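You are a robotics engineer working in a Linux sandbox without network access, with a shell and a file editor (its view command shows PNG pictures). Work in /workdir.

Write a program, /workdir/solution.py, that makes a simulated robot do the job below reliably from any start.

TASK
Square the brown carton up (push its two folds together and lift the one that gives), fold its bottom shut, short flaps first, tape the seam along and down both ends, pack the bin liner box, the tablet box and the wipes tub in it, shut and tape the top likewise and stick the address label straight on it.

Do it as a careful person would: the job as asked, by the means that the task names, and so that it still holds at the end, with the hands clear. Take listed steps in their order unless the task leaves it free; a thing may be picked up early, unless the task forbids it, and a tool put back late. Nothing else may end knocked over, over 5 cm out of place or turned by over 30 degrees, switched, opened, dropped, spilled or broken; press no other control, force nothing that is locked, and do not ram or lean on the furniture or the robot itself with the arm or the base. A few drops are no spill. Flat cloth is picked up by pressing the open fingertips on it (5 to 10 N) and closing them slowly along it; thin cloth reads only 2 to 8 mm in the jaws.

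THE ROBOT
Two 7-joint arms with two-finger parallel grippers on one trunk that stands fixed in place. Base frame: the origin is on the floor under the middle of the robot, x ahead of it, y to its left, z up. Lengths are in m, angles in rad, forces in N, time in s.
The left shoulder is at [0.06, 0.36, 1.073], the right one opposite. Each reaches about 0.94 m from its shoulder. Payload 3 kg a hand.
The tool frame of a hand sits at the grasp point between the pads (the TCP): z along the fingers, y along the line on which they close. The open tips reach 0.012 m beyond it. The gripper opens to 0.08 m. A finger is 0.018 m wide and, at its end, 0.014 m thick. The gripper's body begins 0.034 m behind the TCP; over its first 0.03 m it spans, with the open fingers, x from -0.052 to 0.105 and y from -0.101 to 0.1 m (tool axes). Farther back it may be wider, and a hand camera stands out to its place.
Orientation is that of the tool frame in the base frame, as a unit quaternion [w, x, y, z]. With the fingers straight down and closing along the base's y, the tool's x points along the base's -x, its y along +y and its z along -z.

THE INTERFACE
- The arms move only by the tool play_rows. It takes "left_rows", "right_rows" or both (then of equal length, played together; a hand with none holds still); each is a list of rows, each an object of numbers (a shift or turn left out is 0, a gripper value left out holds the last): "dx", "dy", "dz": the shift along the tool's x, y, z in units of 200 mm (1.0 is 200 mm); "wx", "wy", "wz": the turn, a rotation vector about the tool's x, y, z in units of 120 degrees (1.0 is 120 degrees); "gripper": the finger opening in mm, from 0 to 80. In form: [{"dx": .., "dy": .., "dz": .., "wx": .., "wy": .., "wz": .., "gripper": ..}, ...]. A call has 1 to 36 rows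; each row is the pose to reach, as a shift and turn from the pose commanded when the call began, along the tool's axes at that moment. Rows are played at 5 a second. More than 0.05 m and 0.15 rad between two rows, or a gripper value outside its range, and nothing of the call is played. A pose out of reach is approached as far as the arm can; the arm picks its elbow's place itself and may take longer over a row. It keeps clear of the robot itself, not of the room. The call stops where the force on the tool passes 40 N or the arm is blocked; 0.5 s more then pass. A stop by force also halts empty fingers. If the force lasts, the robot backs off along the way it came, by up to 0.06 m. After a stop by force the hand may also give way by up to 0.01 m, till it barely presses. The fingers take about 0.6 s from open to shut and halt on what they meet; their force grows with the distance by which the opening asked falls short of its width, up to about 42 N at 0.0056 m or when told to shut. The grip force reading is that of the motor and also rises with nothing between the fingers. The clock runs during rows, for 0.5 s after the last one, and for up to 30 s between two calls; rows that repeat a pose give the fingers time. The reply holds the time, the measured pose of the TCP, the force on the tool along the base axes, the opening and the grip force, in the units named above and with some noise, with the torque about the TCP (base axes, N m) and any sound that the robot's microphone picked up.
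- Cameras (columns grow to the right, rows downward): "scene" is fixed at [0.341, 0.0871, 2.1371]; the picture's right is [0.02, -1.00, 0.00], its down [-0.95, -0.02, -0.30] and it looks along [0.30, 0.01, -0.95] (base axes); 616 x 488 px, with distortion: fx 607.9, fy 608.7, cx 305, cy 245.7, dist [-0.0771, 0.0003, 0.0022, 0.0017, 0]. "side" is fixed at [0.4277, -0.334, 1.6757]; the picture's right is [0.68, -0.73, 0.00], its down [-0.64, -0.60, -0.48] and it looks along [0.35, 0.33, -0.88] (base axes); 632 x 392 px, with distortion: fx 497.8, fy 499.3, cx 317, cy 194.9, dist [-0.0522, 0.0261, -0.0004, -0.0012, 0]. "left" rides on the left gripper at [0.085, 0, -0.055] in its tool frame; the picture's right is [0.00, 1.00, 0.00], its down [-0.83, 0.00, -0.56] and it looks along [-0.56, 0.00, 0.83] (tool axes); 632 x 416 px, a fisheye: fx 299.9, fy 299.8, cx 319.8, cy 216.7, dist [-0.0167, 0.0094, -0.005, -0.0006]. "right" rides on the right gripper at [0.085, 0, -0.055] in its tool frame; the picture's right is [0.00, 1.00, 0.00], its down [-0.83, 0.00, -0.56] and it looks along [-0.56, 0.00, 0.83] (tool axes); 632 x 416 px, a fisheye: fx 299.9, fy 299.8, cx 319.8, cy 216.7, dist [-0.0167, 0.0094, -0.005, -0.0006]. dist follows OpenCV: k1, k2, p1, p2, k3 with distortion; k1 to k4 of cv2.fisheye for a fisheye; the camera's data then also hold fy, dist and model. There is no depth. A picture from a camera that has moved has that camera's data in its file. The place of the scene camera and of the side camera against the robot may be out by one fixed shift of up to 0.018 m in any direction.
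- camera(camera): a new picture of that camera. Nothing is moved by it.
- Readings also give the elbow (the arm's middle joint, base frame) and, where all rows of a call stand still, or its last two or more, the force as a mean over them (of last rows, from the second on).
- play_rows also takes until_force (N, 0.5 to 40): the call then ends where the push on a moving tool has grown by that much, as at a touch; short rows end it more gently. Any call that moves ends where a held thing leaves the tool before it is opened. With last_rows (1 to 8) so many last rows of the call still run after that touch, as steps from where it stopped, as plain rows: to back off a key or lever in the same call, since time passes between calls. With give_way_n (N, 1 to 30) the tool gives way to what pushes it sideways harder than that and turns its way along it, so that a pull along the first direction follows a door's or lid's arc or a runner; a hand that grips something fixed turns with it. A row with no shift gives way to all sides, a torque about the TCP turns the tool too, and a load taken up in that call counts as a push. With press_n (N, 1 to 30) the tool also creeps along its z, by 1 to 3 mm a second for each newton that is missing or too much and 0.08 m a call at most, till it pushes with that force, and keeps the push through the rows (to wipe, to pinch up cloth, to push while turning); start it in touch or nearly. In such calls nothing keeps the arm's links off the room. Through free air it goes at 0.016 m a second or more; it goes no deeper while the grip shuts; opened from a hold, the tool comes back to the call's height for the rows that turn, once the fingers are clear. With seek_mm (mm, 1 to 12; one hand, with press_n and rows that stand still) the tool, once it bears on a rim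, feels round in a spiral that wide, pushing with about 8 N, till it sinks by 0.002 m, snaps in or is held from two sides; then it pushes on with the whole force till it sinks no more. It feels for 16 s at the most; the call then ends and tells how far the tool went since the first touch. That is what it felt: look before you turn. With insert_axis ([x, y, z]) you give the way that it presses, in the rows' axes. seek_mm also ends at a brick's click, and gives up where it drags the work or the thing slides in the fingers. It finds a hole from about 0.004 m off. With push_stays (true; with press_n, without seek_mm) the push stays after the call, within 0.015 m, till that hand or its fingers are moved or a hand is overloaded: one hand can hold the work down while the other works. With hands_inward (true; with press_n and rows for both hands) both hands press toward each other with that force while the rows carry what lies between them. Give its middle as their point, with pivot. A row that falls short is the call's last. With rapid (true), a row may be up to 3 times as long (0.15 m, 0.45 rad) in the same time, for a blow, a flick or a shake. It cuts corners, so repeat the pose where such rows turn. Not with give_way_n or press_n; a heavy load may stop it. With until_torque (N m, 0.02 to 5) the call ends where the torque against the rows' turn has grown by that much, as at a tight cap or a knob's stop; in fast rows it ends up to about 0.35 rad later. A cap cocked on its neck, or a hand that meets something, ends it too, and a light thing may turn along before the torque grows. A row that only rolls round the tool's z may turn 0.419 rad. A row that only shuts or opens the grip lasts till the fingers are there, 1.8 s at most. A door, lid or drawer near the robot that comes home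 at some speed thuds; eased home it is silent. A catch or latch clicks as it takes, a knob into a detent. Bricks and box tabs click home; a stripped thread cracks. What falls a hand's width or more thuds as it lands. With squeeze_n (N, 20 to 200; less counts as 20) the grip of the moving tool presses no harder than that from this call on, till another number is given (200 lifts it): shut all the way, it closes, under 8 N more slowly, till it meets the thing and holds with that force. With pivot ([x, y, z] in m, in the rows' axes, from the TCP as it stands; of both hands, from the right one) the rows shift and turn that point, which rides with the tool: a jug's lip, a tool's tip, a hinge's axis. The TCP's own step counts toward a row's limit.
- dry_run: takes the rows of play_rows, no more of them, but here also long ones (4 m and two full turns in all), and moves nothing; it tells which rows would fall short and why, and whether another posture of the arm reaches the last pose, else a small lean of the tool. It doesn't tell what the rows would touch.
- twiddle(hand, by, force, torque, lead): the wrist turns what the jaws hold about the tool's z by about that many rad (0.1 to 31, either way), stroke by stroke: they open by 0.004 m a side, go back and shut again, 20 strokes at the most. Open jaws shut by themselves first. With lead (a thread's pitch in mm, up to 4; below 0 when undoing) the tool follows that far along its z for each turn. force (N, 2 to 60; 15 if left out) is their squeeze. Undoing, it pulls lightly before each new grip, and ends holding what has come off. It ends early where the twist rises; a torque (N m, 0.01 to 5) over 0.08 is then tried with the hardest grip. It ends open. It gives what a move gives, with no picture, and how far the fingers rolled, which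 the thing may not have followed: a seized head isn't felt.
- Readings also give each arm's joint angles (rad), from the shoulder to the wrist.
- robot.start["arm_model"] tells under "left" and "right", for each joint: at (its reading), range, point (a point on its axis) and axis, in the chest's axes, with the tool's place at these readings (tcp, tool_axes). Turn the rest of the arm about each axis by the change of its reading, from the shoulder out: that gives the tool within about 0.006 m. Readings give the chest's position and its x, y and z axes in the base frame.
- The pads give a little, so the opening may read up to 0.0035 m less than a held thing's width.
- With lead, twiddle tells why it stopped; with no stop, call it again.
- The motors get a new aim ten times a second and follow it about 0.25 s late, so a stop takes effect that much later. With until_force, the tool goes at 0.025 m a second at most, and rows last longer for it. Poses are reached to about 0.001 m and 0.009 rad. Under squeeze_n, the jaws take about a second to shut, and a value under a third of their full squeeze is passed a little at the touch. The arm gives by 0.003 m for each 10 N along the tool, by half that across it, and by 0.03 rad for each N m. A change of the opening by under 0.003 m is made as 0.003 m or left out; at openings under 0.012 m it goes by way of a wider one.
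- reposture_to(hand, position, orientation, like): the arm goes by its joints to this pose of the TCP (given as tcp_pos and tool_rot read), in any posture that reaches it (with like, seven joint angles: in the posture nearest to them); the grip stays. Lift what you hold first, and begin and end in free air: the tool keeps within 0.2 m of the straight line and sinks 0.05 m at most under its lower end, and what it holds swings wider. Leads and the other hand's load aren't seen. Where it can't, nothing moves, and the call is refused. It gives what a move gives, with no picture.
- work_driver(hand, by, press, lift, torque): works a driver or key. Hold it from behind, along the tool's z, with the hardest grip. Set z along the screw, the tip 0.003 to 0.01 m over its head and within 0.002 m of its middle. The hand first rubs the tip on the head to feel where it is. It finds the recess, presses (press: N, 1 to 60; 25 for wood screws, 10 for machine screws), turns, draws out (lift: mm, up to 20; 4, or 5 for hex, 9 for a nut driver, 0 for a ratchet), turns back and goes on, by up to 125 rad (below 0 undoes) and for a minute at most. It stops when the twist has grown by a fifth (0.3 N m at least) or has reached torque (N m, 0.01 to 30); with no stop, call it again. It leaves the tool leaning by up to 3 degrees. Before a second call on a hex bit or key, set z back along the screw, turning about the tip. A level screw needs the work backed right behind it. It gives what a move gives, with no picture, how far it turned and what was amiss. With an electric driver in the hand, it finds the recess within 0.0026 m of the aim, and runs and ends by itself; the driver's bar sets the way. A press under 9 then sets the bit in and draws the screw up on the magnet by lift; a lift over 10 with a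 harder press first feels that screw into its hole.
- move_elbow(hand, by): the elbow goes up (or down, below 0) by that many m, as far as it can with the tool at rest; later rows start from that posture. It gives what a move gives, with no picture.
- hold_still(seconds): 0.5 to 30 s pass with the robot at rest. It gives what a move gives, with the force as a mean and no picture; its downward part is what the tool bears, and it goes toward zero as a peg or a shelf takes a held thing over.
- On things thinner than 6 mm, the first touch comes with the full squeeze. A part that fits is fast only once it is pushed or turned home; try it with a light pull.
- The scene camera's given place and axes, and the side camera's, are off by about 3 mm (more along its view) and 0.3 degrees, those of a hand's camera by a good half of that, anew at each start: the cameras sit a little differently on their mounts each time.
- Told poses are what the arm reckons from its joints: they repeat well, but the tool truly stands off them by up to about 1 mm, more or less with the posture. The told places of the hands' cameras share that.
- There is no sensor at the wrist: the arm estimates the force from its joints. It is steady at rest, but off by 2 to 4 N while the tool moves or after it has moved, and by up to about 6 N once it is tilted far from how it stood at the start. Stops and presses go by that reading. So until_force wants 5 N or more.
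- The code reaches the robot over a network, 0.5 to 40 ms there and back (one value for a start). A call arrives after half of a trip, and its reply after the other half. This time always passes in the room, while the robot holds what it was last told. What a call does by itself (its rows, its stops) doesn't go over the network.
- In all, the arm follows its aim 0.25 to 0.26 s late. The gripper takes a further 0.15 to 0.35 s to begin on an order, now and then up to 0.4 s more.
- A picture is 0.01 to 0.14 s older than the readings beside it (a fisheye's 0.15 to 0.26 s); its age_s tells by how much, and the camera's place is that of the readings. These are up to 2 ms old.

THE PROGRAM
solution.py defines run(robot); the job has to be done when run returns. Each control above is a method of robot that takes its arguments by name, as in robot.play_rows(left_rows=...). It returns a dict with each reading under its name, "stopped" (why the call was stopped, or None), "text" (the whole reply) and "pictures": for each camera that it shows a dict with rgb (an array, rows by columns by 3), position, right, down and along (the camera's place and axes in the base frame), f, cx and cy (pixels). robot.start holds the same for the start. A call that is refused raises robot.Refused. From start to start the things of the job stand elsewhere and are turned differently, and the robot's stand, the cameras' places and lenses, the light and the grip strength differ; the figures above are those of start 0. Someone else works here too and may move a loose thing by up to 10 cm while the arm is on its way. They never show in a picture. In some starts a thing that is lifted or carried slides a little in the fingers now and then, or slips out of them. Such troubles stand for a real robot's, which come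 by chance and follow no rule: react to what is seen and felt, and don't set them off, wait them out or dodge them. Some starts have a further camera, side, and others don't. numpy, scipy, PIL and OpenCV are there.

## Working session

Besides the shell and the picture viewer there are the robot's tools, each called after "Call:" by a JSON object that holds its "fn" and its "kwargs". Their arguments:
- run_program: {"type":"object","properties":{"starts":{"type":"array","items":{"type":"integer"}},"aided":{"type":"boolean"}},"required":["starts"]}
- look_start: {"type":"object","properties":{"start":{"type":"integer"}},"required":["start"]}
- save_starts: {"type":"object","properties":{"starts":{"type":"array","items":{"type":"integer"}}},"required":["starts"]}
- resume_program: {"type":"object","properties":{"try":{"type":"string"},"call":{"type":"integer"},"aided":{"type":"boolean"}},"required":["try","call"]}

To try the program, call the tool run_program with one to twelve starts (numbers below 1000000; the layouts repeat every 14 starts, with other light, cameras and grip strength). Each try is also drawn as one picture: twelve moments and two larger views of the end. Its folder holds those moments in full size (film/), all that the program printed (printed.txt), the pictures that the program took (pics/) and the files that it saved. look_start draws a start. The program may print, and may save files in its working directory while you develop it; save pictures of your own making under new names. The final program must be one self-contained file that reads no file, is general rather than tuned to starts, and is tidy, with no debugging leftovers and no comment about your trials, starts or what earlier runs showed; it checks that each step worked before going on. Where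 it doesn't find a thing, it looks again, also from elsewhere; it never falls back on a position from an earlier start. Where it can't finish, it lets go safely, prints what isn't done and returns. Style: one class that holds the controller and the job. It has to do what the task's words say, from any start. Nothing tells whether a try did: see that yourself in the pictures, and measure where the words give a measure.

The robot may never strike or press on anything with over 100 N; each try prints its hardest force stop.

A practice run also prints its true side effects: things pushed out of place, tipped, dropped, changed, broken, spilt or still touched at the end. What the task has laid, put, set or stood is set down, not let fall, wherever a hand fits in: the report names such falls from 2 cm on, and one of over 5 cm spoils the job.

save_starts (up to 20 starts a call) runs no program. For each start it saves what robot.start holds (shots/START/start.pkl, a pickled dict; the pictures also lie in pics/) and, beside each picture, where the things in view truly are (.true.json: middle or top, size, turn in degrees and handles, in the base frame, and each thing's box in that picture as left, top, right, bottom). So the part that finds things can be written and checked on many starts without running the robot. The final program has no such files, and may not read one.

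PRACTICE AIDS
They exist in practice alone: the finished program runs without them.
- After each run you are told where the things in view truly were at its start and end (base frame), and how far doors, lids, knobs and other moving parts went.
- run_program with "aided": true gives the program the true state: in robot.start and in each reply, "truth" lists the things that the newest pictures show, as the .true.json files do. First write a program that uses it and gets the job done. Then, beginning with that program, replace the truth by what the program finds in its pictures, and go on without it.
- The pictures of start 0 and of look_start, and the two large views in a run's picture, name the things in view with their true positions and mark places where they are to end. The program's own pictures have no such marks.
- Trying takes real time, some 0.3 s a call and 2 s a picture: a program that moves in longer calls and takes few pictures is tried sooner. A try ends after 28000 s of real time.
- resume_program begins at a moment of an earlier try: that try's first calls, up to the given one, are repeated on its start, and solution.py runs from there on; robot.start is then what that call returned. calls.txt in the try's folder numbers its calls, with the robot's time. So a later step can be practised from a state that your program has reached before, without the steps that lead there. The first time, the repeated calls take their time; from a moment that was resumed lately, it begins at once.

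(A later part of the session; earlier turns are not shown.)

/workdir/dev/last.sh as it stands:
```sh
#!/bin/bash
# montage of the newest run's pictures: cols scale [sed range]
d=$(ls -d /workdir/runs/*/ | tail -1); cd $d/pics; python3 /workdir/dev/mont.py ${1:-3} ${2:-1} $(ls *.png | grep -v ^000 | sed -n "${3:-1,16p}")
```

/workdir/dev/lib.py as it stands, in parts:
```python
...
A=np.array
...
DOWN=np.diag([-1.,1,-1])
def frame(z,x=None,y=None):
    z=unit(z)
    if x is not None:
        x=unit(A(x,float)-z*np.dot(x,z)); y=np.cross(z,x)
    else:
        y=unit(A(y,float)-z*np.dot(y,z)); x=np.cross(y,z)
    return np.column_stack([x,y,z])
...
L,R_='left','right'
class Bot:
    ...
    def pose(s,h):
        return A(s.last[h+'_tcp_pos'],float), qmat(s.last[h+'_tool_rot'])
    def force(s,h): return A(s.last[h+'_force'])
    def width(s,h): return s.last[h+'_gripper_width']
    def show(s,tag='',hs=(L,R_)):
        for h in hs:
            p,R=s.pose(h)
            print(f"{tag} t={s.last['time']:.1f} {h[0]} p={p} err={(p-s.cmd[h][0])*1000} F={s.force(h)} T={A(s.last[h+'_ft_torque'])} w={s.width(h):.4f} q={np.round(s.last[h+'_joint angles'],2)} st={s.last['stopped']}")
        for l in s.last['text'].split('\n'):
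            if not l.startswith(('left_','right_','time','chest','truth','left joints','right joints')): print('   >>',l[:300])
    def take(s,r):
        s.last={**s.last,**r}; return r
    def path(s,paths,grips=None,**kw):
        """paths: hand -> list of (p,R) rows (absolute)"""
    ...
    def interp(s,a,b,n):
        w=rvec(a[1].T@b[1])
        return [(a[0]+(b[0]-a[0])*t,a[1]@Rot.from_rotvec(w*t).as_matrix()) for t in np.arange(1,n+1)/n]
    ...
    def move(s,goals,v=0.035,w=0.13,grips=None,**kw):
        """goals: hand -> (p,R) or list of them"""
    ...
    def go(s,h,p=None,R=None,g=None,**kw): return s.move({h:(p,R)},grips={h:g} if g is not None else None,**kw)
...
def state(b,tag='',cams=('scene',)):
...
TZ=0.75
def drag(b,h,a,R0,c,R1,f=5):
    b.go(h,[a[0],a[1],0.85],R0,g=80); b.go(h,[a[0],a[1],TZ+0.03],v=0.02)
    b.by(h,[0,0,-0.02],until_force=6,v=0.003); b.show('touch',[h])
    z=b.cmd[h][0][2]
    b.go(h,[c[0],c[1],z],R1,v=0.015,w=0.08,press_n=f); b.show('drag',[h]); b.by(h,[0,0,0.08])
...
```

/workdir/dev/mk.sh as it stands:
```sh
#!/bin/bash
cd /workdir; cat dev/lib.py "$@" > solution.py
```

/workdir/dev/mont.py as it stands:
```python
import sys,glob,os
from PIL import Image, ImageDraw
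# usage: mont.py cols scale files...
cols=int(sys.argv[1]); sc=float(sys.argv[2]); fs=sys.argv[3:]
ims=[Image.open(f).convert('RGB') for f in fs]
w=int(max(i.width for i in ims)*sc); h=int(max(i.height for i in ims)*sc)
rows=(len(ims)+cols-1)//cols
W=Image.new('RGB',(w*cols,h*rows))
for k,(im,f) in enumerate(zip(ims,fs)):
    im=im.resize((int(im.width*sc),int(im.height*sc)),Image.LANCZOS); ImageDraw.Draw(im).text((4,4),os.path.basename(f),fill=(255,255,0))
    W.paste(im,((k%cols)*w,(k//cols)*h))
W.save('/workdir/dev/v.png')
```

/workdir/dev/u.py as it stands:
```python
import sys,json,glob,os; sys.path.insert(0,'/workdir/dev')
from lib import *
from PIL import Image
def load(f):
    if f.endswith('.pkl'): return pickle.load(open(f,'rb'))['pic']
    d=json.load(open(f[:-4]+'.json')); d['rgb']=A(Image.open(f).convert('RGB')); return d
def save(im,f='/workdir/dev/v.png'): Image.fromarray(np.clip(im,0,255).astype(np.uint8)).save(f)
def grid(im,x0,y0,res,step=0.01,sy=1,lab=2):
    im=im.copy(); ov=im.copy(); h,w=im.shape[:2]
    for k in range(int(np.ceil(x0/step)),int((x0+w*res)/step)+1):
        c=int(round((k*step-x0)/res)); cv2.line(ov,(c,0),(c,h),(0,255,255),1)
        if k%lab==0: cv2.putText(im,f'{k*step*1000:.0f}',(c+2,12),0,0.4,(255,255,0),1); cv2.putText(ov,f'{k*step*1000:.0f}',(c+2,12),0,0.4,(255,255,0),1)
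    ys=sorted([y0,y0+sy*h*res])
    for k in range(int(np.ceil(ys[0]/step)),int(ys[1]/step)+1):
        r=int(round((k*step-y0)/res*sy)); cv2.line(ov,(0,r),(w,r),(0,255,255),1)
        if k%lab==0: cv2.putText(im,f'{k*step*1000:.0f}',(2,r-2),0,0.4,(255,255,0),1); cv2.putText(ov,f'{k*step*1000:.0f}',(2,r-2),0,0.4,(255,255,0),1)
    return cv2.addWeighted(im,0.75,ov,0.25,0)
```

View /workdir/dev/v.png

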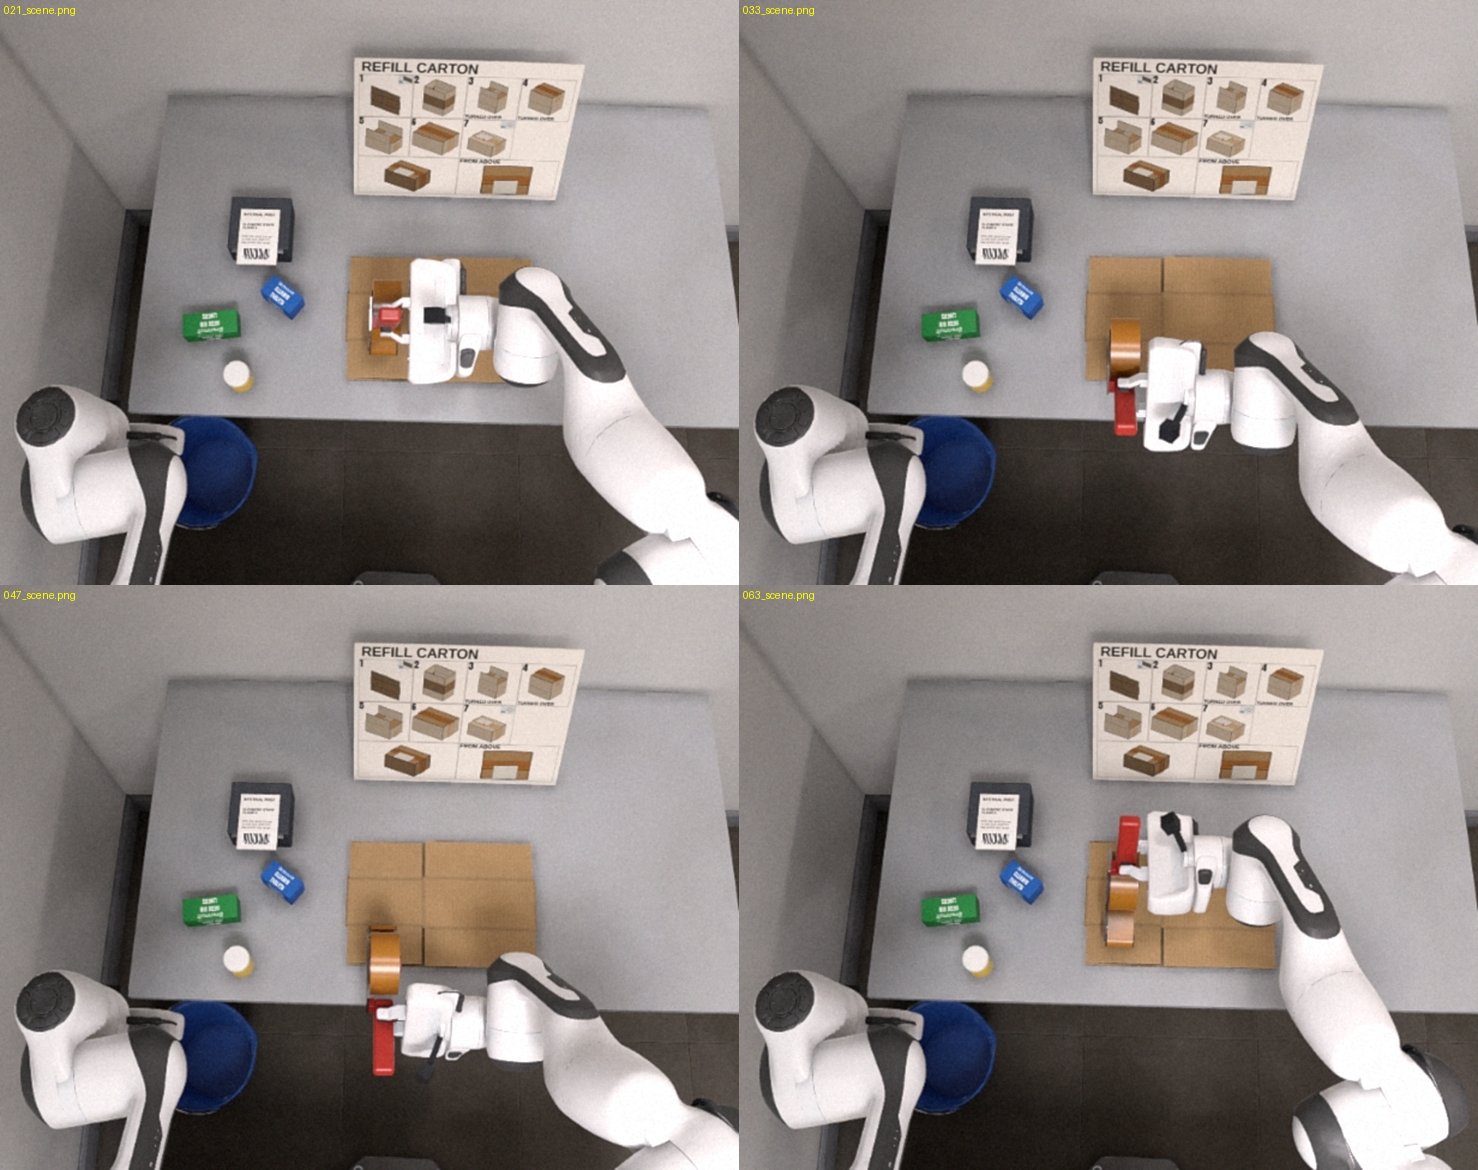

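```bash
cd /workdir; cat > dev/e1.py <<'E'
def run(robot):
    b=Bot(robot)
    p0,RR=b.cmd[R_]; l0,RL=b.cmd[L]
    t0=np.radians(64.3)
    def at(a):
        t=np.radians(a)
        return p0+[0,0.15*(np.cos(t0)-np.cos(t))+0.003,0.15*(np.sin(t)-np.sin(t0))-0.003],RR
    b.path({R_:[at(a) for a in np.linspace(64,76,5)],L:[(l0+[0,0.003,0],RL)]}); b.show('76')
    b.go(L,l0+[0,0.05,0.2]); b.show('Lup'); b.go(L,[0.5,0.35,1.05]); state(b,'76')
    a0=76
    for a1 in (90,120,90,60,40,90,150,120,100,80,60):
        b.path({R_:[at(a) for a in np.linspace(a0,a1,int(abs(a1-a0)/3)+2)]}); b.show(f'a{a1}',[R_]); state(b,f'a{a1}'); a0=a1
E
dev/mk.sh dev/e1.py
```

```text
(no output)
```

Call:
{"fn": "resume_program", "kwargs": {"try": "006_start0", "call": 17, "aided": true}}

```text
start 0: the program ran to its end; ended at 63 s after 26 calls; force stops 0; side effects: none; picture: runs/012_start0/film.png
truly, at the start (base frame, m): brown carton middle [0.74, 0.025, 0.752], turned -90.0 degrees; bin liner box middle [0.708, 0.396, 0.772], turned 97.0 degrees; brown carton inside top [0.695, 0.025, 0.828], turned -90.0 degrees; tablet box middle [0.768, 0.261, 0.775], turned -127.0 degrees; wipes tub middle [0.607, 0.333, 0.785], turned 42.0 degrees; address label middle [0.875, 0.31, 0.825], turned -90.0 degrees; brown carton back bottom flap middle [0.651, -0.125, 0.761], turned to 0.0 degrees (shut 90.0, open 0.0); brown carton front bottom flap middle [0.651, 0.025, 0.752], turned to 0.0 degrees (shut 90.0, open 0.0); brown carton left bottom flap middle [0.655, 0.06, 0.758], turned to 0.0 degrees (shut 90.0, open 0.0)
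truly, at the end (base frame, m): brown carton middle [0.665, 0.133, 0.752], turned -95.0 degrees; bin liner box middle [0.708, 0.396, 0.772], turned 97.0 degrees; brown carton inside top [0.621, 0.137, 0.828], turned -95.0 degrees; tablet box middle [0.771, 0.28, 0.775], turned -124.0 degrees; wipes tub middle [0.607, 0.333, 0.785], turned 42.0 degrees; address label middle [0.875, 0.31, 0.825], turned -90.0 degrees; brown carton right wall middle [0.654, -0.011, 0.82], turned to 64.0 degrees (shut 90.0, open 0.0); brown carton right top flap middle [0.738, -0.017, 0.82], turned to 0.7 degrees (shut 90.0, open 0.0); brown carton right bottom flap middle [0.569, -0.004, 0.82], turned to -0.0 degrees (shut 90.0, open 0.0); red tape gun middle [0.751, -0.39, 0.779], turned 9.0 degrees; brown carton back wall middle [0.66, 0.068, 0.89], turned to 116.0 degrees (shut 90.0, open 0.0); brown carton left bottom flap middle [0.587, 0.219, 0.822], turned to 0.0 degrees (shut 90.0, open 0.0); brown carton back top flap middle [0.749, 0.061, 0.89], turned to 0.0 degrees (shut 90.0, open 0.0); brown carton back bottom flap middle [0.571, 0.075, 0.89], turned to 0.0 degrees (shut 90.0, open 0.0); brown carton left wall middle [0.671, 0.212, 0.822], turned to 64.0 degrees (shut 90.0, open 0.0); brown carton front top flap middle [0.754, 0.126, 0.752], turned to 0.2 degrees (shut 90.0, open 0.0)
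truly, parts that move: brown carton back bottom flap turns from 90 (shut) to 0 (open) degrees: 0 at the start, 0 to 0 on the way, 0 at the end; brown carton front bottom flap turns from 90 (shut) to 0 (open) degrees: 0 at the start, 0 to 0.1 on the way, 0.1 at the end; brown carton left bottom flap turns from 90 (shut) to 0 (open) degrees: 0 at the start, 0 to 0 on the way, 0 at the end; brown carton left wall turns from 90 (shut) to 0 (open) degrees: 2 at the start, 2 to 125.5 on the way, 64 at the end; brown carton left top flap turns from 90 (shut) to 0 (open) degrees: 0 at the start, 0 to 1.5 on the way, 1.5 at the end; brown carton back wall turns from 90 (shut) to 0 (open) degrees: 178 at the start, 54.5 to 178 on the way, 116 at the end; brown carton front top flap turns from 90 (shut) to 0 (open) degrees: 0 at the start, 0 to 0.2 on the way, 0.2 at the end; brown carton back top flap turns from 90 (shut) to 0 (open) degrees: 0 at the start, 0 to 0 on the way, 0 at the end
=[ 0.02 -0.08  0.07] w=0.0000 q=[ 0.18  0.53 -0.04  1.96  0.6   0.7   1.25] st=None
   >> stops so far: 1, the hardest at 40 N
a40: front [0.666, 0.012, 0.752] yaw -90.0 tilt 0 in [0.622, 0.012, 0.828] -90.0 lW=64.0 rW=64.0 bW=116.0 rB=-0.0 fB=0.1 bB=0.0 rT=-0.0 fT=0.2 bT=0.0 
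a90 t=48.3 r p=[ 0.6665 -0.1247  0.8986] err=[-2.4     5.3511 -9.6384] F=[-1.  -0.3 -0.3] T=[ 0.01 -0.19  0.1 ] w=0.0000 q=[ 0.33  0.48 -0.02  1.89  0.53  0.73  1.5 ] st=None
   >> stops so far: 1, the hardest at 40 N
a90: front [0.666, 0.052, 0.752] yaw -90.0 tilt 0 in [0.621, 0.052, 0.828] -90.0 lW=70.0 bW=110.0 lB=0.0 rB=-0.0 fB=0.1 bB=0.0 lT=0.0 rT=-0.0 fT=0.2 bT=0.0 
a150 t=53.3 r p=[0.6665 0.0053 0.8274] err=[-2.4     5.4473 -5.8384] F=[-1.6 -2.7  5.5] T=[ 0.31 -0.19  0.17] w=0.0000 q=[0.48 0.74 0.03 1.67 0.52 0.62 1.66] st=None
   >> stops so far: 1, the hardest at 40 N
a150: front [0.665, 0.132, 0.752] yaw -95.0 tilt 0 in [0.62, 0.136, 0.828] -95.0 lW=90.1 bW=89.9 lB=0.0 rB=-0.0 fB=0.1 bB=0.0 lT=1.5 rT=-0.0 fT=0.2 bT=0.0 
a120 t=56.2 r p=[ 0.6667 -0.0497  0.8786] err=[-2.2     5.3511 -9.5423] F=[-0.6  0.4  0.4] T=[ 0.05 -0.13  0.1 ] w=0.0000 q=[0.42 0.59 0.01 1.78 0.51 0.69 1.61] st=None
   >> stops so far: 1, the hardest at 40 N
a120: front [0.665, 0.133, 0.752] yaw -95.0 tilt 0 in [0.621, 0.137, 0.828] -95.0 lW=65.7 bW=114.3 lB=0.0 rB=-0.0 fB=0.1 bB=0.0 lT=1.5 rT=0.7 fT=0.2 bT=0.0 
a100 t=58.4 r p=[ 0.6668 -0.0985  0.8968] err=[-2.1     5.5039 -9.1596] F=[-0.9  0.4 -0.5] T=[-0.09 -0.06  0.07] w=0.0000 q=[ 0.36  0.51 -0.01  1.86  0.52  0.72  1.54] st=None
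   >> stops so far: 1, the hardest at 40 N
a100: front [0.665, 0.133, 0.752] yaw -95.0 tilt 0 in [0.621, 0.137, 0.828] -95.0 lW=64.0 rW=64.0 bW=116.0 lB=0.0 rB=-0.0 fB=0.1 bB=0.0 rT=0.7 fT=0.2 bT=0.0 
a80 t=60.6 r p=[ 0.6671 -0.1502  0.8973] err=[-1.8     5.8984 -8.6596] F=[-0.6  0.2  0.6] T=[-0.1  -0.15 -0.02] w=0.0000 q=[ 0.3   0.47 -0.02  1.91  0.54  0.74  1.45] st=None
   >> stops so far: 1, the hardest at 40 N
a80: front [0.665, 0.133, 0.752] yaw -95.0 tilt 0 in [0.621, 0.137, 0.828] -95.0 lW=64.0 rW=64.0 bW=116.0 lB=0.0 rB=-0.0 bB=0.0 rT=0.7 fT=0.2 bT=0.0 
a60 t=62.7 r p=[ 0.6676 -0.1995  0.8794] err=[-1.3     5.5511 -8.7423] F=[-0.8 -0.5 -0.2] T=[ 0.09 -0.18  0.02] w=0.0000 q=[ 0.23  0.48 -0.04  1.95  0.56  0.73  1.35] st=None
   >> stops so far: 1, the hardest at 40 N
a60: front [0.665, 0.133, 0.752] yaw -95.0 tilt 0 in [0.621, 0.137, 0.828] -95.0 lW=64.0 rW=64.0 bW=116.0 lB=0.0 rB=-0.0 bB=0.0 rT=0.7 fT=0.2 bT=0.0
```

```bash
cd /workdir; dev/last.sh 4 0.7; cat $(ls -d runs/*/ | tail -1)/printed.txt | grep -v '>>' | cut -c1-130
```

```text
76 t=26.8 l p=[0.6689 0.1146 0.7706] err=[ 0.1  0.7 -0.2] F=[-1.4  7.4  6.3] T=[ 0.17 -0.04 -0.07] w=0.0000 q=[0.02 0.82 0.27 1.78
76 t=26.8 r p=[ 0.6694 -0.1645  0.9083] err=[0.5    1.8394 4.5172] F=[-3.9 -8.4 23. ] T=[ 0.23 -0.08  0.19] w=0.0000 q=[ 0.28  0.4
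Lup t=29.2 l p=[0.6686 0.1565 0.9676] err=[-0.2 -4.4 -3.2] F=[-0.6 -0.8 -0.1] T=[ 0.22  0.   -0.1 ] w=0.0000 q=[-0.04  0.39  0.22 
Lup t=29.2 r p=[ 0.6699 -0.1641  0.9083] err=[1.     2.2394 4.5172] F=[-2.1 -7.1 23.1] T=[ 0.26 -0.09  0.17] w=0.0002 q=[ 0.28  0.
76: front [0.669, -0.01, 0.752] yaw -90.0 tilt 0 in [0.624, -0.01, 0.828] -90.0 lW=77.9 bW=102.1 rB=-0.0 fB=0.1 bB=0.0 lT=0.0 rT=-
a90 t=33.1 r p=[ 0.6698 -0.1253  0.9125] err=[0.9    4.7511 4.2616] F=[-0.3 -1.9 22. ] T=[ 0.29 -0.27  0.03] w=0.0000 q=[ 0.33  0.
a90: front [0.669, -0.01, 0.752] yaw -90.0 tilt 0 in [0.624, -0.01, 0.828] -90.0 lW=92.6 bW=87.4 lB=0.0 rB=-0.0 fB=0.1 bB=0.0 lT=0
a120 t=36.1 r p=[ 0.6661 -0.0502  0.8791] err=[-2.8     4.8511 -9.0423] F=[ 0.1 -1.7  0.7] T=[ 0.16 -0.24 -0.09] w=0.0000 q=[0.42 
a120: front [0.666, -0.007, 0.752] yaw -90.0 tilt 0 in [0.622, -0.007, 0.828] -90.0 lW=125.5 rW=125.5 bW=54.5 lB=0.0 rB=-0.0 fB=0.
a90 t=39.0 r p=[ 0.6672 -0.1251  0.8992] err=[-1.7     4.9511 -9.0384] F=[-1.1 -0.6 -1. ] T=[-0.02 -0.15  0.03] w=0.0000 q=[ 0.33 
a90: front [0.666, 0.012, 0.752] yaw -90.0 tilt 0 in [0.622, 0.012, 0.828] -90.0 lW=85.5 bW=94.5 lB=0.0 rB=-0.0 fB=0.1 bB=0.0 lT=0
a60 t=42.0 r p=[ 0.6675 -0.2001  0.8787] err=[-1.4     4.9511 -9.4423] F=[-0.8  0.  -0.5] T=[ 0.1  -0.21 -0.05] w=0.0000 q=[ 0.24 
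a60: front [0.666, 0.012, 0.752] yaw -90.0 tilt 0 in [0.622, 0.012, 0.828] -90.0 lW=64.0 bW=116.0 rB=-0.0 fB=0.1 bB=0.0 lT=0.0 rT=
a40 t=44.2 r p=[ 0.6674 -0.2399  0.845 ] err=[-1.5     5.0578 -9.6566] F=[-0.5  0.  -0.3] T=[ 0.02 -0.08  0.07] w=0.0000 q=[ 0.18 
a40: front [0.666, 0.012, 0.752] yaw -90.0 tilt 0 in [0.622, 0.012, 0.828] -90.0 lW=64.0 rW=64.0 bW=116.0 rB=-0.0 fB=0.1 bB=0.0 rT
a90 t=48.3 r p=[ 0.6665 -0.1247  0.8986] err=[-2.4     5.3511 -9.6384] F=[-1.  -0.3 -0.3] T=[ 0.01 -0.19  0.1 ] w=0.0000 q=[ 0.33 
a90: front [0.666, 0.052, 0.752] yaw -90.0 tilt 0 in [0.621, 0.052, 0.828] -90.0 lW=70.0 bW=110.0 lB=0.0 rB=-0.0 fB=0.1 bB=0.0 lT=
a150 t=53.3 r p=[0.6665 0.0053 0.8274] err=[-2.4     5.4473 -5.8384] F=[-1.6 -2.7  5.5] T=[ 0.31 -0.19  0.17] w=0.0000 q=[0.48 0.7
a150: front [0.665, 0.132, 0.752] yaw -95.0 tilt 0 in [0.62, 0.136, 0.828] -95.0 lW=90.1 bW=89.9 lB=0.0 rB=-0.0 fB=0.1 bB=0.0 lT=1
a120 t=56.2 r p=[ 0.6667 -0.0497  0.8786] err=[-2.2     5.3511 -9.5423] F=[-0.6  0.4  0.4] T=[ 0.05 -0.13  0.1 ] w=0.0000 q=[0.42 
a120: front [0.665, 0.133, 0.752] yaw -95.0 tilt 0 in [0.621, 0.137, 0.828] -95.0 lW=65.7 bW=114.3 lB=0.0 rB=-0.0 fB=0.1 bB=0.0 lT
a100 t=58.4 r p=[ 0.6668 -0.0985  0.8968] err=[-2.1     5.5039 -9.1596] F=[-0.9  0.4 -0.5] T=[-0.09 -0.06  0.07] w=0.0000 q=[ 0.36
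a100: front [0.665, 0.133, 0.752] yaw -95.0 tilt 0 in [0.621, 0.137, 0.828] -95.0 lW=64.0 rW=64.0 bW=116.0 lB=0.0 rB=-0.0 fB=0.1 b
a80 t=60.6 r p=[ 0.6671 -0.1502  0.8973] err=[-1.8     5.8984 -8.6596] F=[-0.6  0.2  0.6] T=[-0.1  -0.15 -0.02] w=0.0000 q=[ 0.3  
a80: front [0.665, 0.133, 0.752] yaw -95.0 tilt 0 in [0.621, 0.137, 0.828] -95.0 lW=64.0 rW=64.0 bW=116.0 lB=0.0 rB=-0.0 bB=0.0 rT
a60 t=62.7 r p=[ 0.6676 -0.1995  0.8794] err=[-1.3     5.5511 -8.7423] F=[-0.8 -0.5 -0.2] T=[ 0.09 -0.18  0.02] w=0.0000 q=[ 0.23 
a60: front [0.665, 0.133, 0.752] yaw -95.0 tilt 0 in [0.621, 0.137, 0.828] -95.0 lW=64.0 rW=64.0 bW=116.0 lB=0.0 rB=-0.0 bB=0.0 rT
```

View /workdir/dev/v.png

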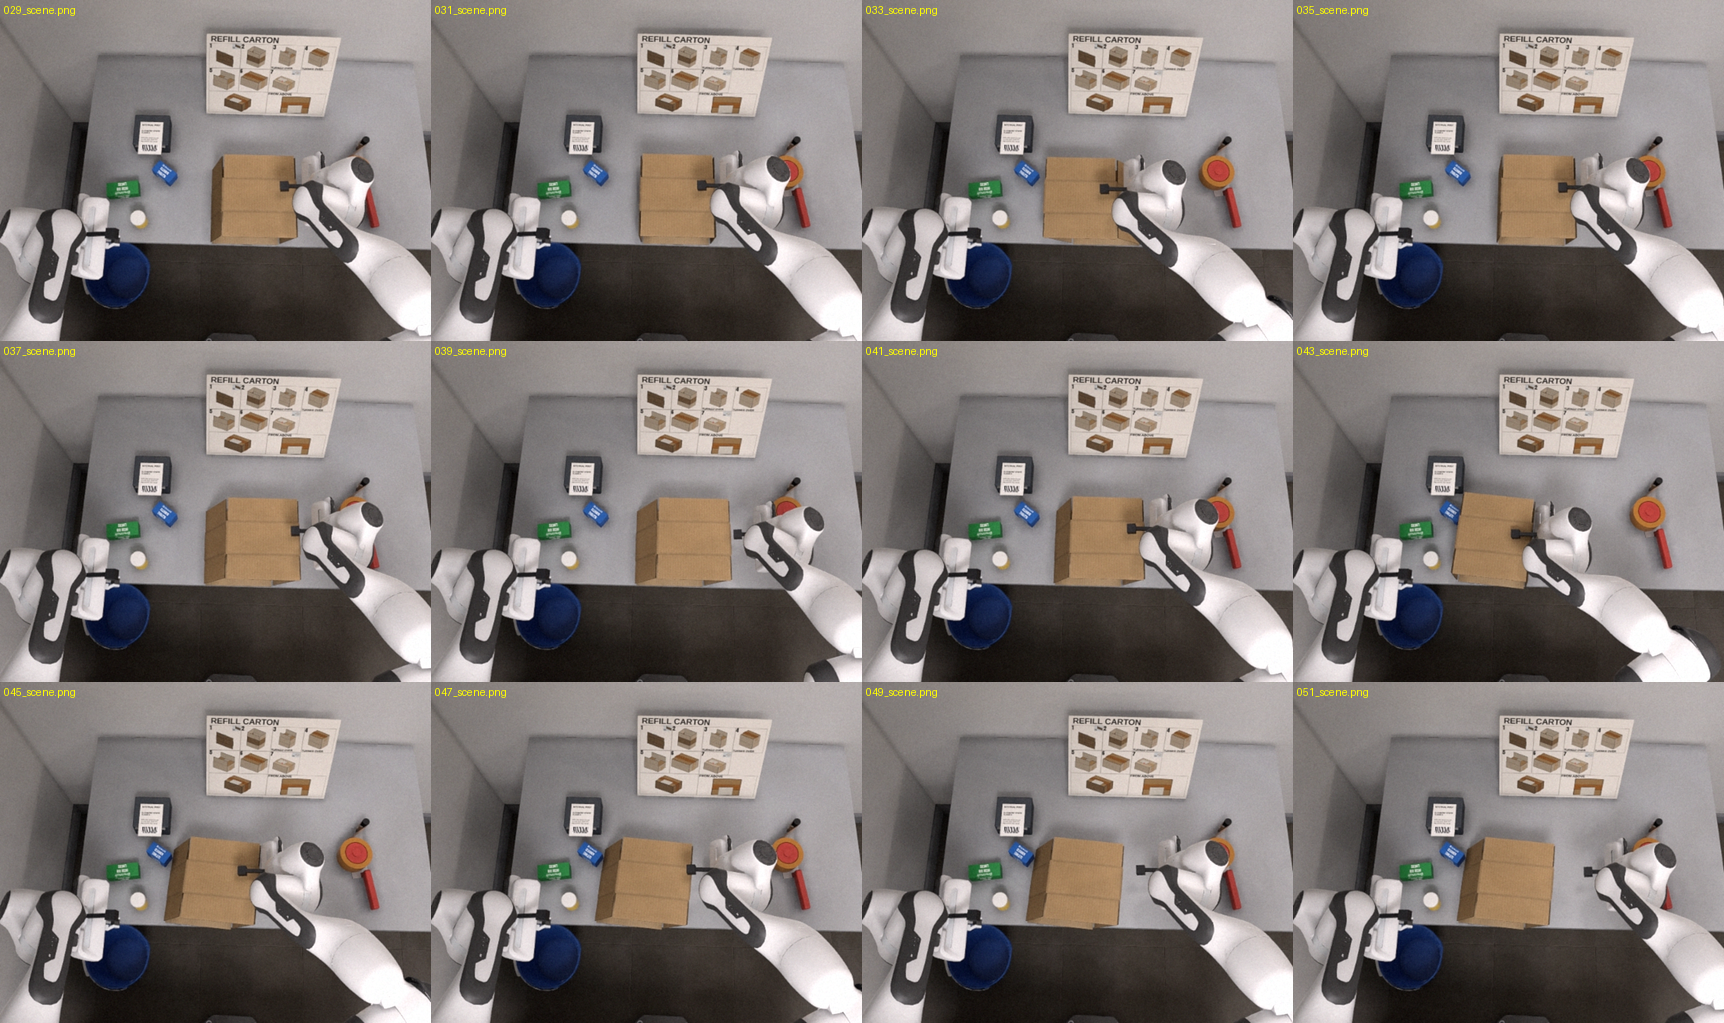

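```bash
cd /workdir
cat >> dev/lib.py <<'E'
UP=A([0,0,1.])
def square(b,o,e,back,lift,top=155):
    """o: backstop fold (xy), e: direction to the giving fold"""
    o=A([o[0],o[1],TZ]); e=A([e[0],e[1],0.]); fw=np.cross(UP,e); fw*=np.sign(fw[0])
    def poses(a,gap=0.,sq=0.):
        t=np.radians(a); sh=np.interp(a,[25,50,72],[0,0.08,0.12])
        tau=np.radians(np.interp(a,[2,28,72],[4,4,48]))
        Rb=frame(e*np.sin(tau)-UP*np.cos(tau),x=e)
        hE=0.002+0.018*np.sin(tau)+np.interp(a,[50,72],[0,0.002])
        d=min(0,(hE-0.0035)/np.tan(t)-0.0035/np.sin(t)) if a<30 else (hE-0.0035)/np.tan(t)-0.0035/np.sin(t)
        d=np.interp(a,[2,30,72],[0,0,0.001])
        pb=o+e*(sh+d-gap)+UP*hE-Rb@[0.009,0,0.012]
        til=np.radians(np.interp(a,[2,25,65],[8,8,20]))
        Rl=frame(e*np.sin(til)-UP*np.cos(til),x=-fw)
        sg=-np.sign(Rl[:,1]@e)
        fold=o+e*(sh+0.22+0.15*np.cos(t)+0.0035*np.sin(t)*(a<90)+gap-sq)+UP*(0.0035+0.15*np.sin(t))
        zc=np.interp(a,[2,25,65],[0.005,0.005,0.004])
        pl=fold-Rl@[0,sg*0.014,zc]
        return (pb,Rb),(pl,Rl)
    def play(ps,**kw): return b.path({back:[p[0] for p in ps],lift:[p[1] for p in ps]},**kw)
    pb,pl=poses(2,0.008)
    b.move({back:(pb[0]+UP*0.12,pb[1]),lift:(pl[0]+UP*0.12,pl[1])},grips={L:0,R_:0})
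    b.move({back:pb,lift:pl},v=0.015); b.show('down')
    pb,pl=poses(2,-0.006)
    b.move({back:pb,lift:pl},v=0.002,until_force=7); b.show('touch')
    db=b.cmd[back][0]-poses(2)[0][0]; dl=b.cmd[lift][0]-poses(2)[1][0]; print(db,dl)
    def at(a):
        pb,pl=poses(a,0,0.003*(a<60)); return (pb[0]+db,pb[1]),(pl[0]+dl,pl[1])
    a0=2
    for a1 in (10,20,45,72):
        play([at(a) for a in np.linspace(a0,a1,int((a1-a0)/3)+3)]); b.show(f'a{a1}'); state(b,f'a{a1}'); a0=a1
    return at
E
cat > dev/e1.py <<'E'
def run(robot):
    b=Bot(robot)
    drag(b,R_,[0.74,-0.05],DOWN,[0.65,-0.07],DOWN)
    T=state(b,'dragged')
    c=A(T['brown carton']['centre'])
    at=square(b,c+[0,0.11,0],[0,-1],L,R_)
    b.go(L,b.cmd[L][0]+[0,0.04,0.15]); b.show('Lup'); b.go(L,[0.5,0.35,1.05],DOWN); state(b,'72')
    a0=72
    for a1 in (90,110,130,155,120,100,80):
        b.path({R_:[at(a)[1] for a in np.linspace(a0,a1,int(abs(a1-a0)/3)+2)]}); b.show(f'a{a1}',[R_]); state(b,f'a{a1}'); a0=a1
E
python3 - <<'E'
s=open('/workdir/dev/lib.py').read()
a=s.index("    def show("); c=s.index("    def take(")
s=s[:a]+'''    def show(s,tag='',hs=(L,R_),q=False):
        o=f"{tag} t={s.last['time']:.0f}"
        for h in hs:
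            p,R=s.pose(h); f=lambda v,n=1:'['+' '.join(f'{x:.{n}f}' for x in v)+']'
            o+=f" |{h[0]} {f(p*1000,0)} e{f((p-s.cmd[h][0])*1000)} F{f(s.force(h))} w{s.width(h)*1000:.1f}"
            if q: o+=f" T{f(s.last[h+'_ft_torque'],2)} q{f(s.last[h+'_joint angles'],2)}"
        print(o)
        for l in s.last['text'].split('\\n'):
            if not l.startswith(('left_','right_','time','chest','truth','left joints','right joints','stops so far','taken')): print('   >>',l[:110])
'''+s[c:]
open('/workdir/dev/lib.py','w').write(s)
E
dev/mk.sh dev/e1.py
```

```text
(no output)
```

Call:
{"fn": "run_program", "kwargs": {"starts": [0], "aided": true}}

```text
start 0: the program ran to its end; ended at 46 s after 34 calls; force stops 0; side effects: none; picture: runs/013_start0/film.png
truly, at the start (base frame, m): brown carton middle [0.74, 0.025, 0.752], turned -90.0 degrees; bin liner box middle [0.708, 0.396, 0.772], turned 97.0 degrees; brown carton inside top [0.695, 0.025, 0.828], turned -90.0 degrees; tablet box middle [0.768, 0.261, 0.775], turned -127.0 degrees; wipes tub middle [0.607, 0.333, 0.785], turned 42.0 degrees; address label middle [0.875, 0.31, 0.825], turned -90.0 degrees; brown carton back bottom flap middle [0.651, -0.125, 0.761], turned to 0.0 degrees (shut 90.0, open 0.0); brown carton front bottom flap middle [0.651, 0.025, 0.752], turned to 0.0 degrees (shut 90.0, open 0.0); brown carton left bottom flap middle [0.655, 0.06, 0.758], turned to 0.0 degrees (shut 90.0, open 0.0)
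truly, at the end (base frame, m): brown carton middle [0.667, -0.098, 0.752], turned -85.0 degrees; bin liner box middle [0.708, 0.396, 0.772], turned 97.0 degrees; brown carton inside top [0.622, -0.102, 0.828], turned -85.0 degrees; tablet box middle [0.768, 0.261, 0.775], turned -127.0 degrees; wipes tub middle [0.607, 0.333, 0.785], turned 42.0 degrees; address label middle [0.875, 0.31, 0.825], turned -90.0 degrees; brown carton back wall middle [0.68, -0.247, 0.761], turned to 178.0 degrees (shut 90.0, open 0.0); brown carton back bottom flap middle [0.592, -0.255, 0.761], turned to 0.0 degrees (shut 90.0, open 0.0); brown carton back top flap middle [0.769, -0.239, 0.761], turned to 0.0 degrees (shut 90.0, open 0.0); red tape gun middle [0.754, -0.407, 0.779], turned -2.0 degrees; brown carton front bottom flap middle [0.578, -0.106, 0.752], turned to 0.1 degrees (shut 90.0, open 0.0); brown carton left wall middle [0.663, -0.063, 0.758], turned to 2.0 degrees (shut 90.0, open 0.0); brown carton front top flap middle [0.755, -0.09, 0.752], turned to 0.0 degrees (shut 90.0, open 0.0); brown carton left bottom flap middle [0.579, -0.071, 0.758], turned to 0.0 degrees (shut 90.0, open 0.0); brown carton left top flap middle [0.748, -0.055, 0.758], turned to 0.0 degrees (shut 90.0, open 0.0)
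truly, parts that move: brown carton back bottom flap turns from 90 (shut) to 0 (open) degrees: 0 at the start, 0 to 0 on the way, 0 at the end; brown carton front bottom flap turns from 90 (shut) to 0 (open) degrees: 0 at the start, 0 to 0.1 on the way, 0.1 at the end; brown carton left bottom flap turns from 90 (shut) to 0 (open) degrees: 0 at the start, 0 to 0 on the way, 0 at the end; brown carton back wall turns from 90 (shut) to 0 (open) degrees: 178 at the start, 178 to 178 on the way, 178 at the end; brown carton left wall turns from 90 (shut) to 0 (open) degrees: 2 at the start, 2 to 2 on the way, 2 at the end; brown carton back top flap turns from 90 (shut) to 0 (open) degrees: 0 at the start, 0 to 0 on the way, 0 at the end; brown carton front top flap turns from 90 (shut) to 0 (open) degrees: 0 at the start, 0 to 0 on the way, 0 at the end; brown carton left top flap turns from 90 (shut) to 0 (open) degrees: 0 at the start, 0 to 0 on the way, 0 at the end
65] e[-0.2 -0.2 -0.2] F[0.4 -1.7 0.6] w0.0 |r [656 -262 807] e[-0.6 -0.7 -2.7] F[-0.5 -1.1 -0.6] w0.0
a20: front [0.658, 0.008, 0.752] yaw -90.0 tilt 0 in [0.614, 0.008, 0.828] -90.0 lW=2.0 bW=178.0 lB=0.0 fB=0.1 bB=0.0 lT=0.0 fT=0.0 bT=0.0 
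a45 t=22 |l [658 71 767] e[-0.4 0.1 0.4] F[-1.1 1.9 1.0] w0.0 |r [657 -291 863] e[-0.3 0.0 -2.3] F[-0.5 0.5 -0.1] w0.0
a45: front [0.659, -0.046, 0.752] yaw -90.0 tilt 0 in [0.614, -0.046, 0.828] -90.0 lW=2.0 bW=178.0 lB=0.0 fB=0.1 bB=0.0 lT=0.0 fT=0.0 bT=0.0 
a72 t=24 |l [658 16 770] e[-0.1 -0.0 0.6] F[-2.3 1.9 3.5] w0.0 |r [656 -291 900] e[-0.7 -0.4 -2.6] F[-0.8 -0.2 -0.7] w0.0
a72: front [0.667, -0.098, 0.752] yaw -85.0 tilt 0 in [0.622, -0.102, 0.828] -85.0 lW=2.0 bW=178.0 lB=0.0 fB=0.1 bB=0.0 lT=0.0 fT=0.0 bT=0.0 
Lup t=26 |l [658 57 919] e[-0.9 0.3 -0.4] F[-0.1 0.6 -0.6] w0.0 |r [656 -291 900] e[-0.6 -0.6 -2.7] F[-0.8 0.6 -0.9] w0.0
72: front [0.667, -0.098, 0.752] yaw -85.0 tilt 0 in [0.622, -0.102, 0.828] -85.0 lW=2.0 bW=178.0 lB=0.0 fB=0.1 bB=0.0 lT=0.0 fT=0.0 bT=0.0 
a90 t=32 |r [656 -241 908] e[-0.7 -0.5 -2.8] F[0.3 -0.3 -0.4] w0.0
a90: front [0.667, -0.098, 0.752] yaw -85.0 tilt 0 in [0.622, -0.102, 0.828] -85.0 lW=2.0 bW=178.0 lB=0.0 fB=0.1 bB=0.0 lT=0.0 fT=0.0 bT=0.0 
a110 t=34 |r [657 -190 898] e[0.1 -0.3 -2.9] F[0.4 -0.2 -0.6] w0.0
a110: front [0.667, -0.098, 0.752] yaw -85.0 tilt 0 in [0.622, -0.102, 0.828] -85.0 lW=2.0 bW=178.0 lB=0.0 fB=0.1 bB=0.0 lT=0.0 fT=0.0 bT=0.0 
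a130 t=36 |r [657 -145 873] e[-0.5 -0.6 -2.7] F[0.4 -1.0 -0.3] w0.0
a130: front [0.667, -0.098, 0.752] yaw -85.0 tilt 0 in [0.622, -0.102, 0.828] -85.0 lW=2.0 bW=178.0 lB=0.0 fB=0.1 bB=0.0 lT=0.0 fT=0.0 bT=0.0 
a155 t=38 |r [657 -105 821] e[-0.4 -0.7 -2.9] F[-0.1 -0.9 0.4] w0.0
a155: front [0.667, -0.098, 0.752] yaw -85.0 tilt 0 in [0.622, -0.102, 0.828] -85.0 lW=2.0 bW=178.0 lB=0.0 fB=0.1 bB=0.0 lT=0.0 fT=0.0 bT=0.0 
a120 t=42 |r [658 -166 888] e[0.5 -0.6 -2.7] F[-0.3 -0.2 -0.4] w0.0
a120: front [0.667, -0.098, 0.752] yaw -85.0 tilt 0 in [0.622, -0.102, 0.828] -85.0 lW=2.0 bW=178.0 lB=0.0 fB=0.1 bB=0.0 lT=0.0 fT=0.0 bT=0.0 
a100 t=44 |r [657 -216 906] e[0.0 -1.1 -1.7] F[-0.1 0.6 -0.1] w0.0
a100: front [0.667, -0.098, 0.752] yaw -85.0 tilt 0 in [0.622, -0.102, 0.828] -85.0 lW=2.0 bW=178.0 lB=0.0 fB=0.1 bB=0.0 lT=0.0 fT=0.0 bT=0.0 
a80 t=46 |r [657 -270 906] e[0.1 -0.3 -2.4] F[-0.1 -0.1 0.0] w0.0
a80: front [0.667, -0.098, 0.752] yaw -85.0 tilt 0 in [0.622, -0.102, 0.828] -85.0 lW=2.0 bW=178.0 lB=0.0 fB=0.1 bB=0.0 lT=0.0 fT=0.0 bT=0.0
```

```bash
cd /workdir; dev/last.sh 4 0.7; cat $(ls -d runs/*/ | tail -1)/printed.txt | head -24| cut -c1-170
```

```text
touch t=6 |r [740 -50 775] e[0.0 0.0 0.0] F[-0.3 -0.9 0.2] w80.0
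   >> stopped in row 4 (right hand): the force on the tool changed by as much as was asked; the commanded pose now l
drag t=8 |r [651 -69 775] e[0.0 0.0 0.0] F[1.3 0.3 5.4] w80.0
dragged: front [0.658, 0.008, 0.752] yaw -90.0 tilt 0 in [0.614, 0.008, 0.828] -90.0 lW=2.0 bW=178.0 lB=0.0 fB=0.1 bB=0.0 lT=0.0 fT=0.0 bT=0.0 
down t=14 |l [658 136 765] e[0.5 0.1 0.3] F[-0.3 -0.6 2.4] w0.0 |r [656 -274 764] e[-1.6 -0.9 -1.8] F[-3.2 0.1 7.1] w0.0
touch t=15 |l [658 132 765] e[0.0 0.0 0.0] F[0.4 -2.3 0.6] w0.0 |r [657 -272 764] e[0.0 0.0 0.0] F[-0.7 2.3 3.1] w0.0
   >> stopped in row 4 (right hand): the force on the tool changed by as much as was asked; the commanded pose now l
[0.0004 0.0045 0.0005] [-0.0009 -0.0068 -0.0016]
a10 t=17 |l [658 132 765] e[-0.2 -0.2 -0.3] F[0.3 -1.7 0.8] w0.0 |r [656 -268 783] e[-0.9 -1.1 -2.2] F[-0.8 -0.7 -0.9] w0.0
a10: front [0.658, 0.008, 0.752] yaw -90.0 tilt 0 in [0.614, 0.008, 0.828] -90.0 lW=2.0 bW=178.0 lB=0.0 fB=0.1 bB=0.0 lT=0.0 fT=0.0 bT=0.0 
a20 t=19 |l [658 132 765] e[-0.2 -0.2 -0.2] F[0.4 -1.7 0.6] w0.0 |r [656 -262 807] e[-0.6 -0.7 -2.7] F[-0.5 -1.1 -0.6] w0.0
a20: front [0.658, 0.008, 0.752] yaw -90.0 tilt 0 in [0.614, 0.008, 0.828] -90.0 lW=2.0 bW=178.0 lB=0.0 fB=0.1 bB=0.0 lT=0.0 fT=0.0 bT=0.0 
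a45 t=22 |l [658 71 767] e[-0.4 0.1 0.4] F[-1.1 1.9 1.0] w0.0 |r [657 -291 863] e[-0.3 0.0 -2.3] F[-0.5 0.5 -0.1] w0.0
a45: front [0.659, -0.046, 0.752] yaw -90.0 tilt 0 in [0.614, -0.046, 0.828] -90.0 lW=2.0 bW=178.0 lB=0.0 fB=0.1 bB=0.0 lT=0.0 fT=0.0 bT=0.0 
a72 t=24 |l [658 16 770] e[-0.1 -0.0 0.6] F[-2.3 1.9 3.5] w0.0 |r [656 -291 900] e[-0.7 -0.4 -2.6] F[-0.8 -0.2 -0.7] w0.0
a72: front [0.667, -0.098, 0.752] yaw -85.0 tilt 0 in [0.622, -0.102, 0.828] -85.0 lW=2.0 bW=178.0 lB=0.0 fB=0.1 bB=0.0 lT=0.0 fT=0.0 bT=0.0 
Lup t=26 |l [658 57 919] e[-0.9 0.3 -0.4] F[-0.1 0.6 -0.6] w0.0 |r [656 -291 900] e[-0.6 -0.6 -2.7] F[-0.8 0.6 -0.9] w0.0
72: front [0.667, -0.098, 0.752] yaw -85.0 tilt 0 in [0.622, -0.102, 0.828] -85.0 lW=2.0 bW=178.0 lB=0.0 fB=0.1 bB=0.0 lT=0.0 fT=0.0 bT=0.0 
a90 t=32 |r [656 -241 908] e[-0.7 -0.5 -2.8] F[0.3 -0.3 -0.4] w0.0
a90: front [0.667, -0.098, 0.752] yaw -85.0 tilt 0 in [0.622, -0.102, 0.828] -85.0 lW=2.0 bW=178.0 lB=0.0 fB=0.1 bB=0.0 lT=0.0 fT=0.0 bT=0.0 
a110 t=34 |r [657 -190 898] e[0.1 -0.3 -2.9] F[0.4 -0.2 -0.6] w0.0
a110: front [0.667, -0.098, 0.752] yaw -85.0 tilt 0 in [0.622, -0.102, 0.828] -85.0 lW=2.0 bW=178.0 lB=0.0 fB=0.1 bB=0.0 lT=0.0 fT=0.0 bT=0.0 
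a130 t=36 |r [657 -145 873] e[-0.5 -0.6 -2.7] F[0.4 -1.0 -0.3] w0.0
a130: front [0.667, -0.098, 0.752] yaw -85.0 tilt 0 in [0.622, -0.102, 0.828] -85.0 lW=2.0 bW=178.0 lB=0.0 fB=0.1 bB=0.0 lT=0.0 fT=0.0 bT=0.0 
```

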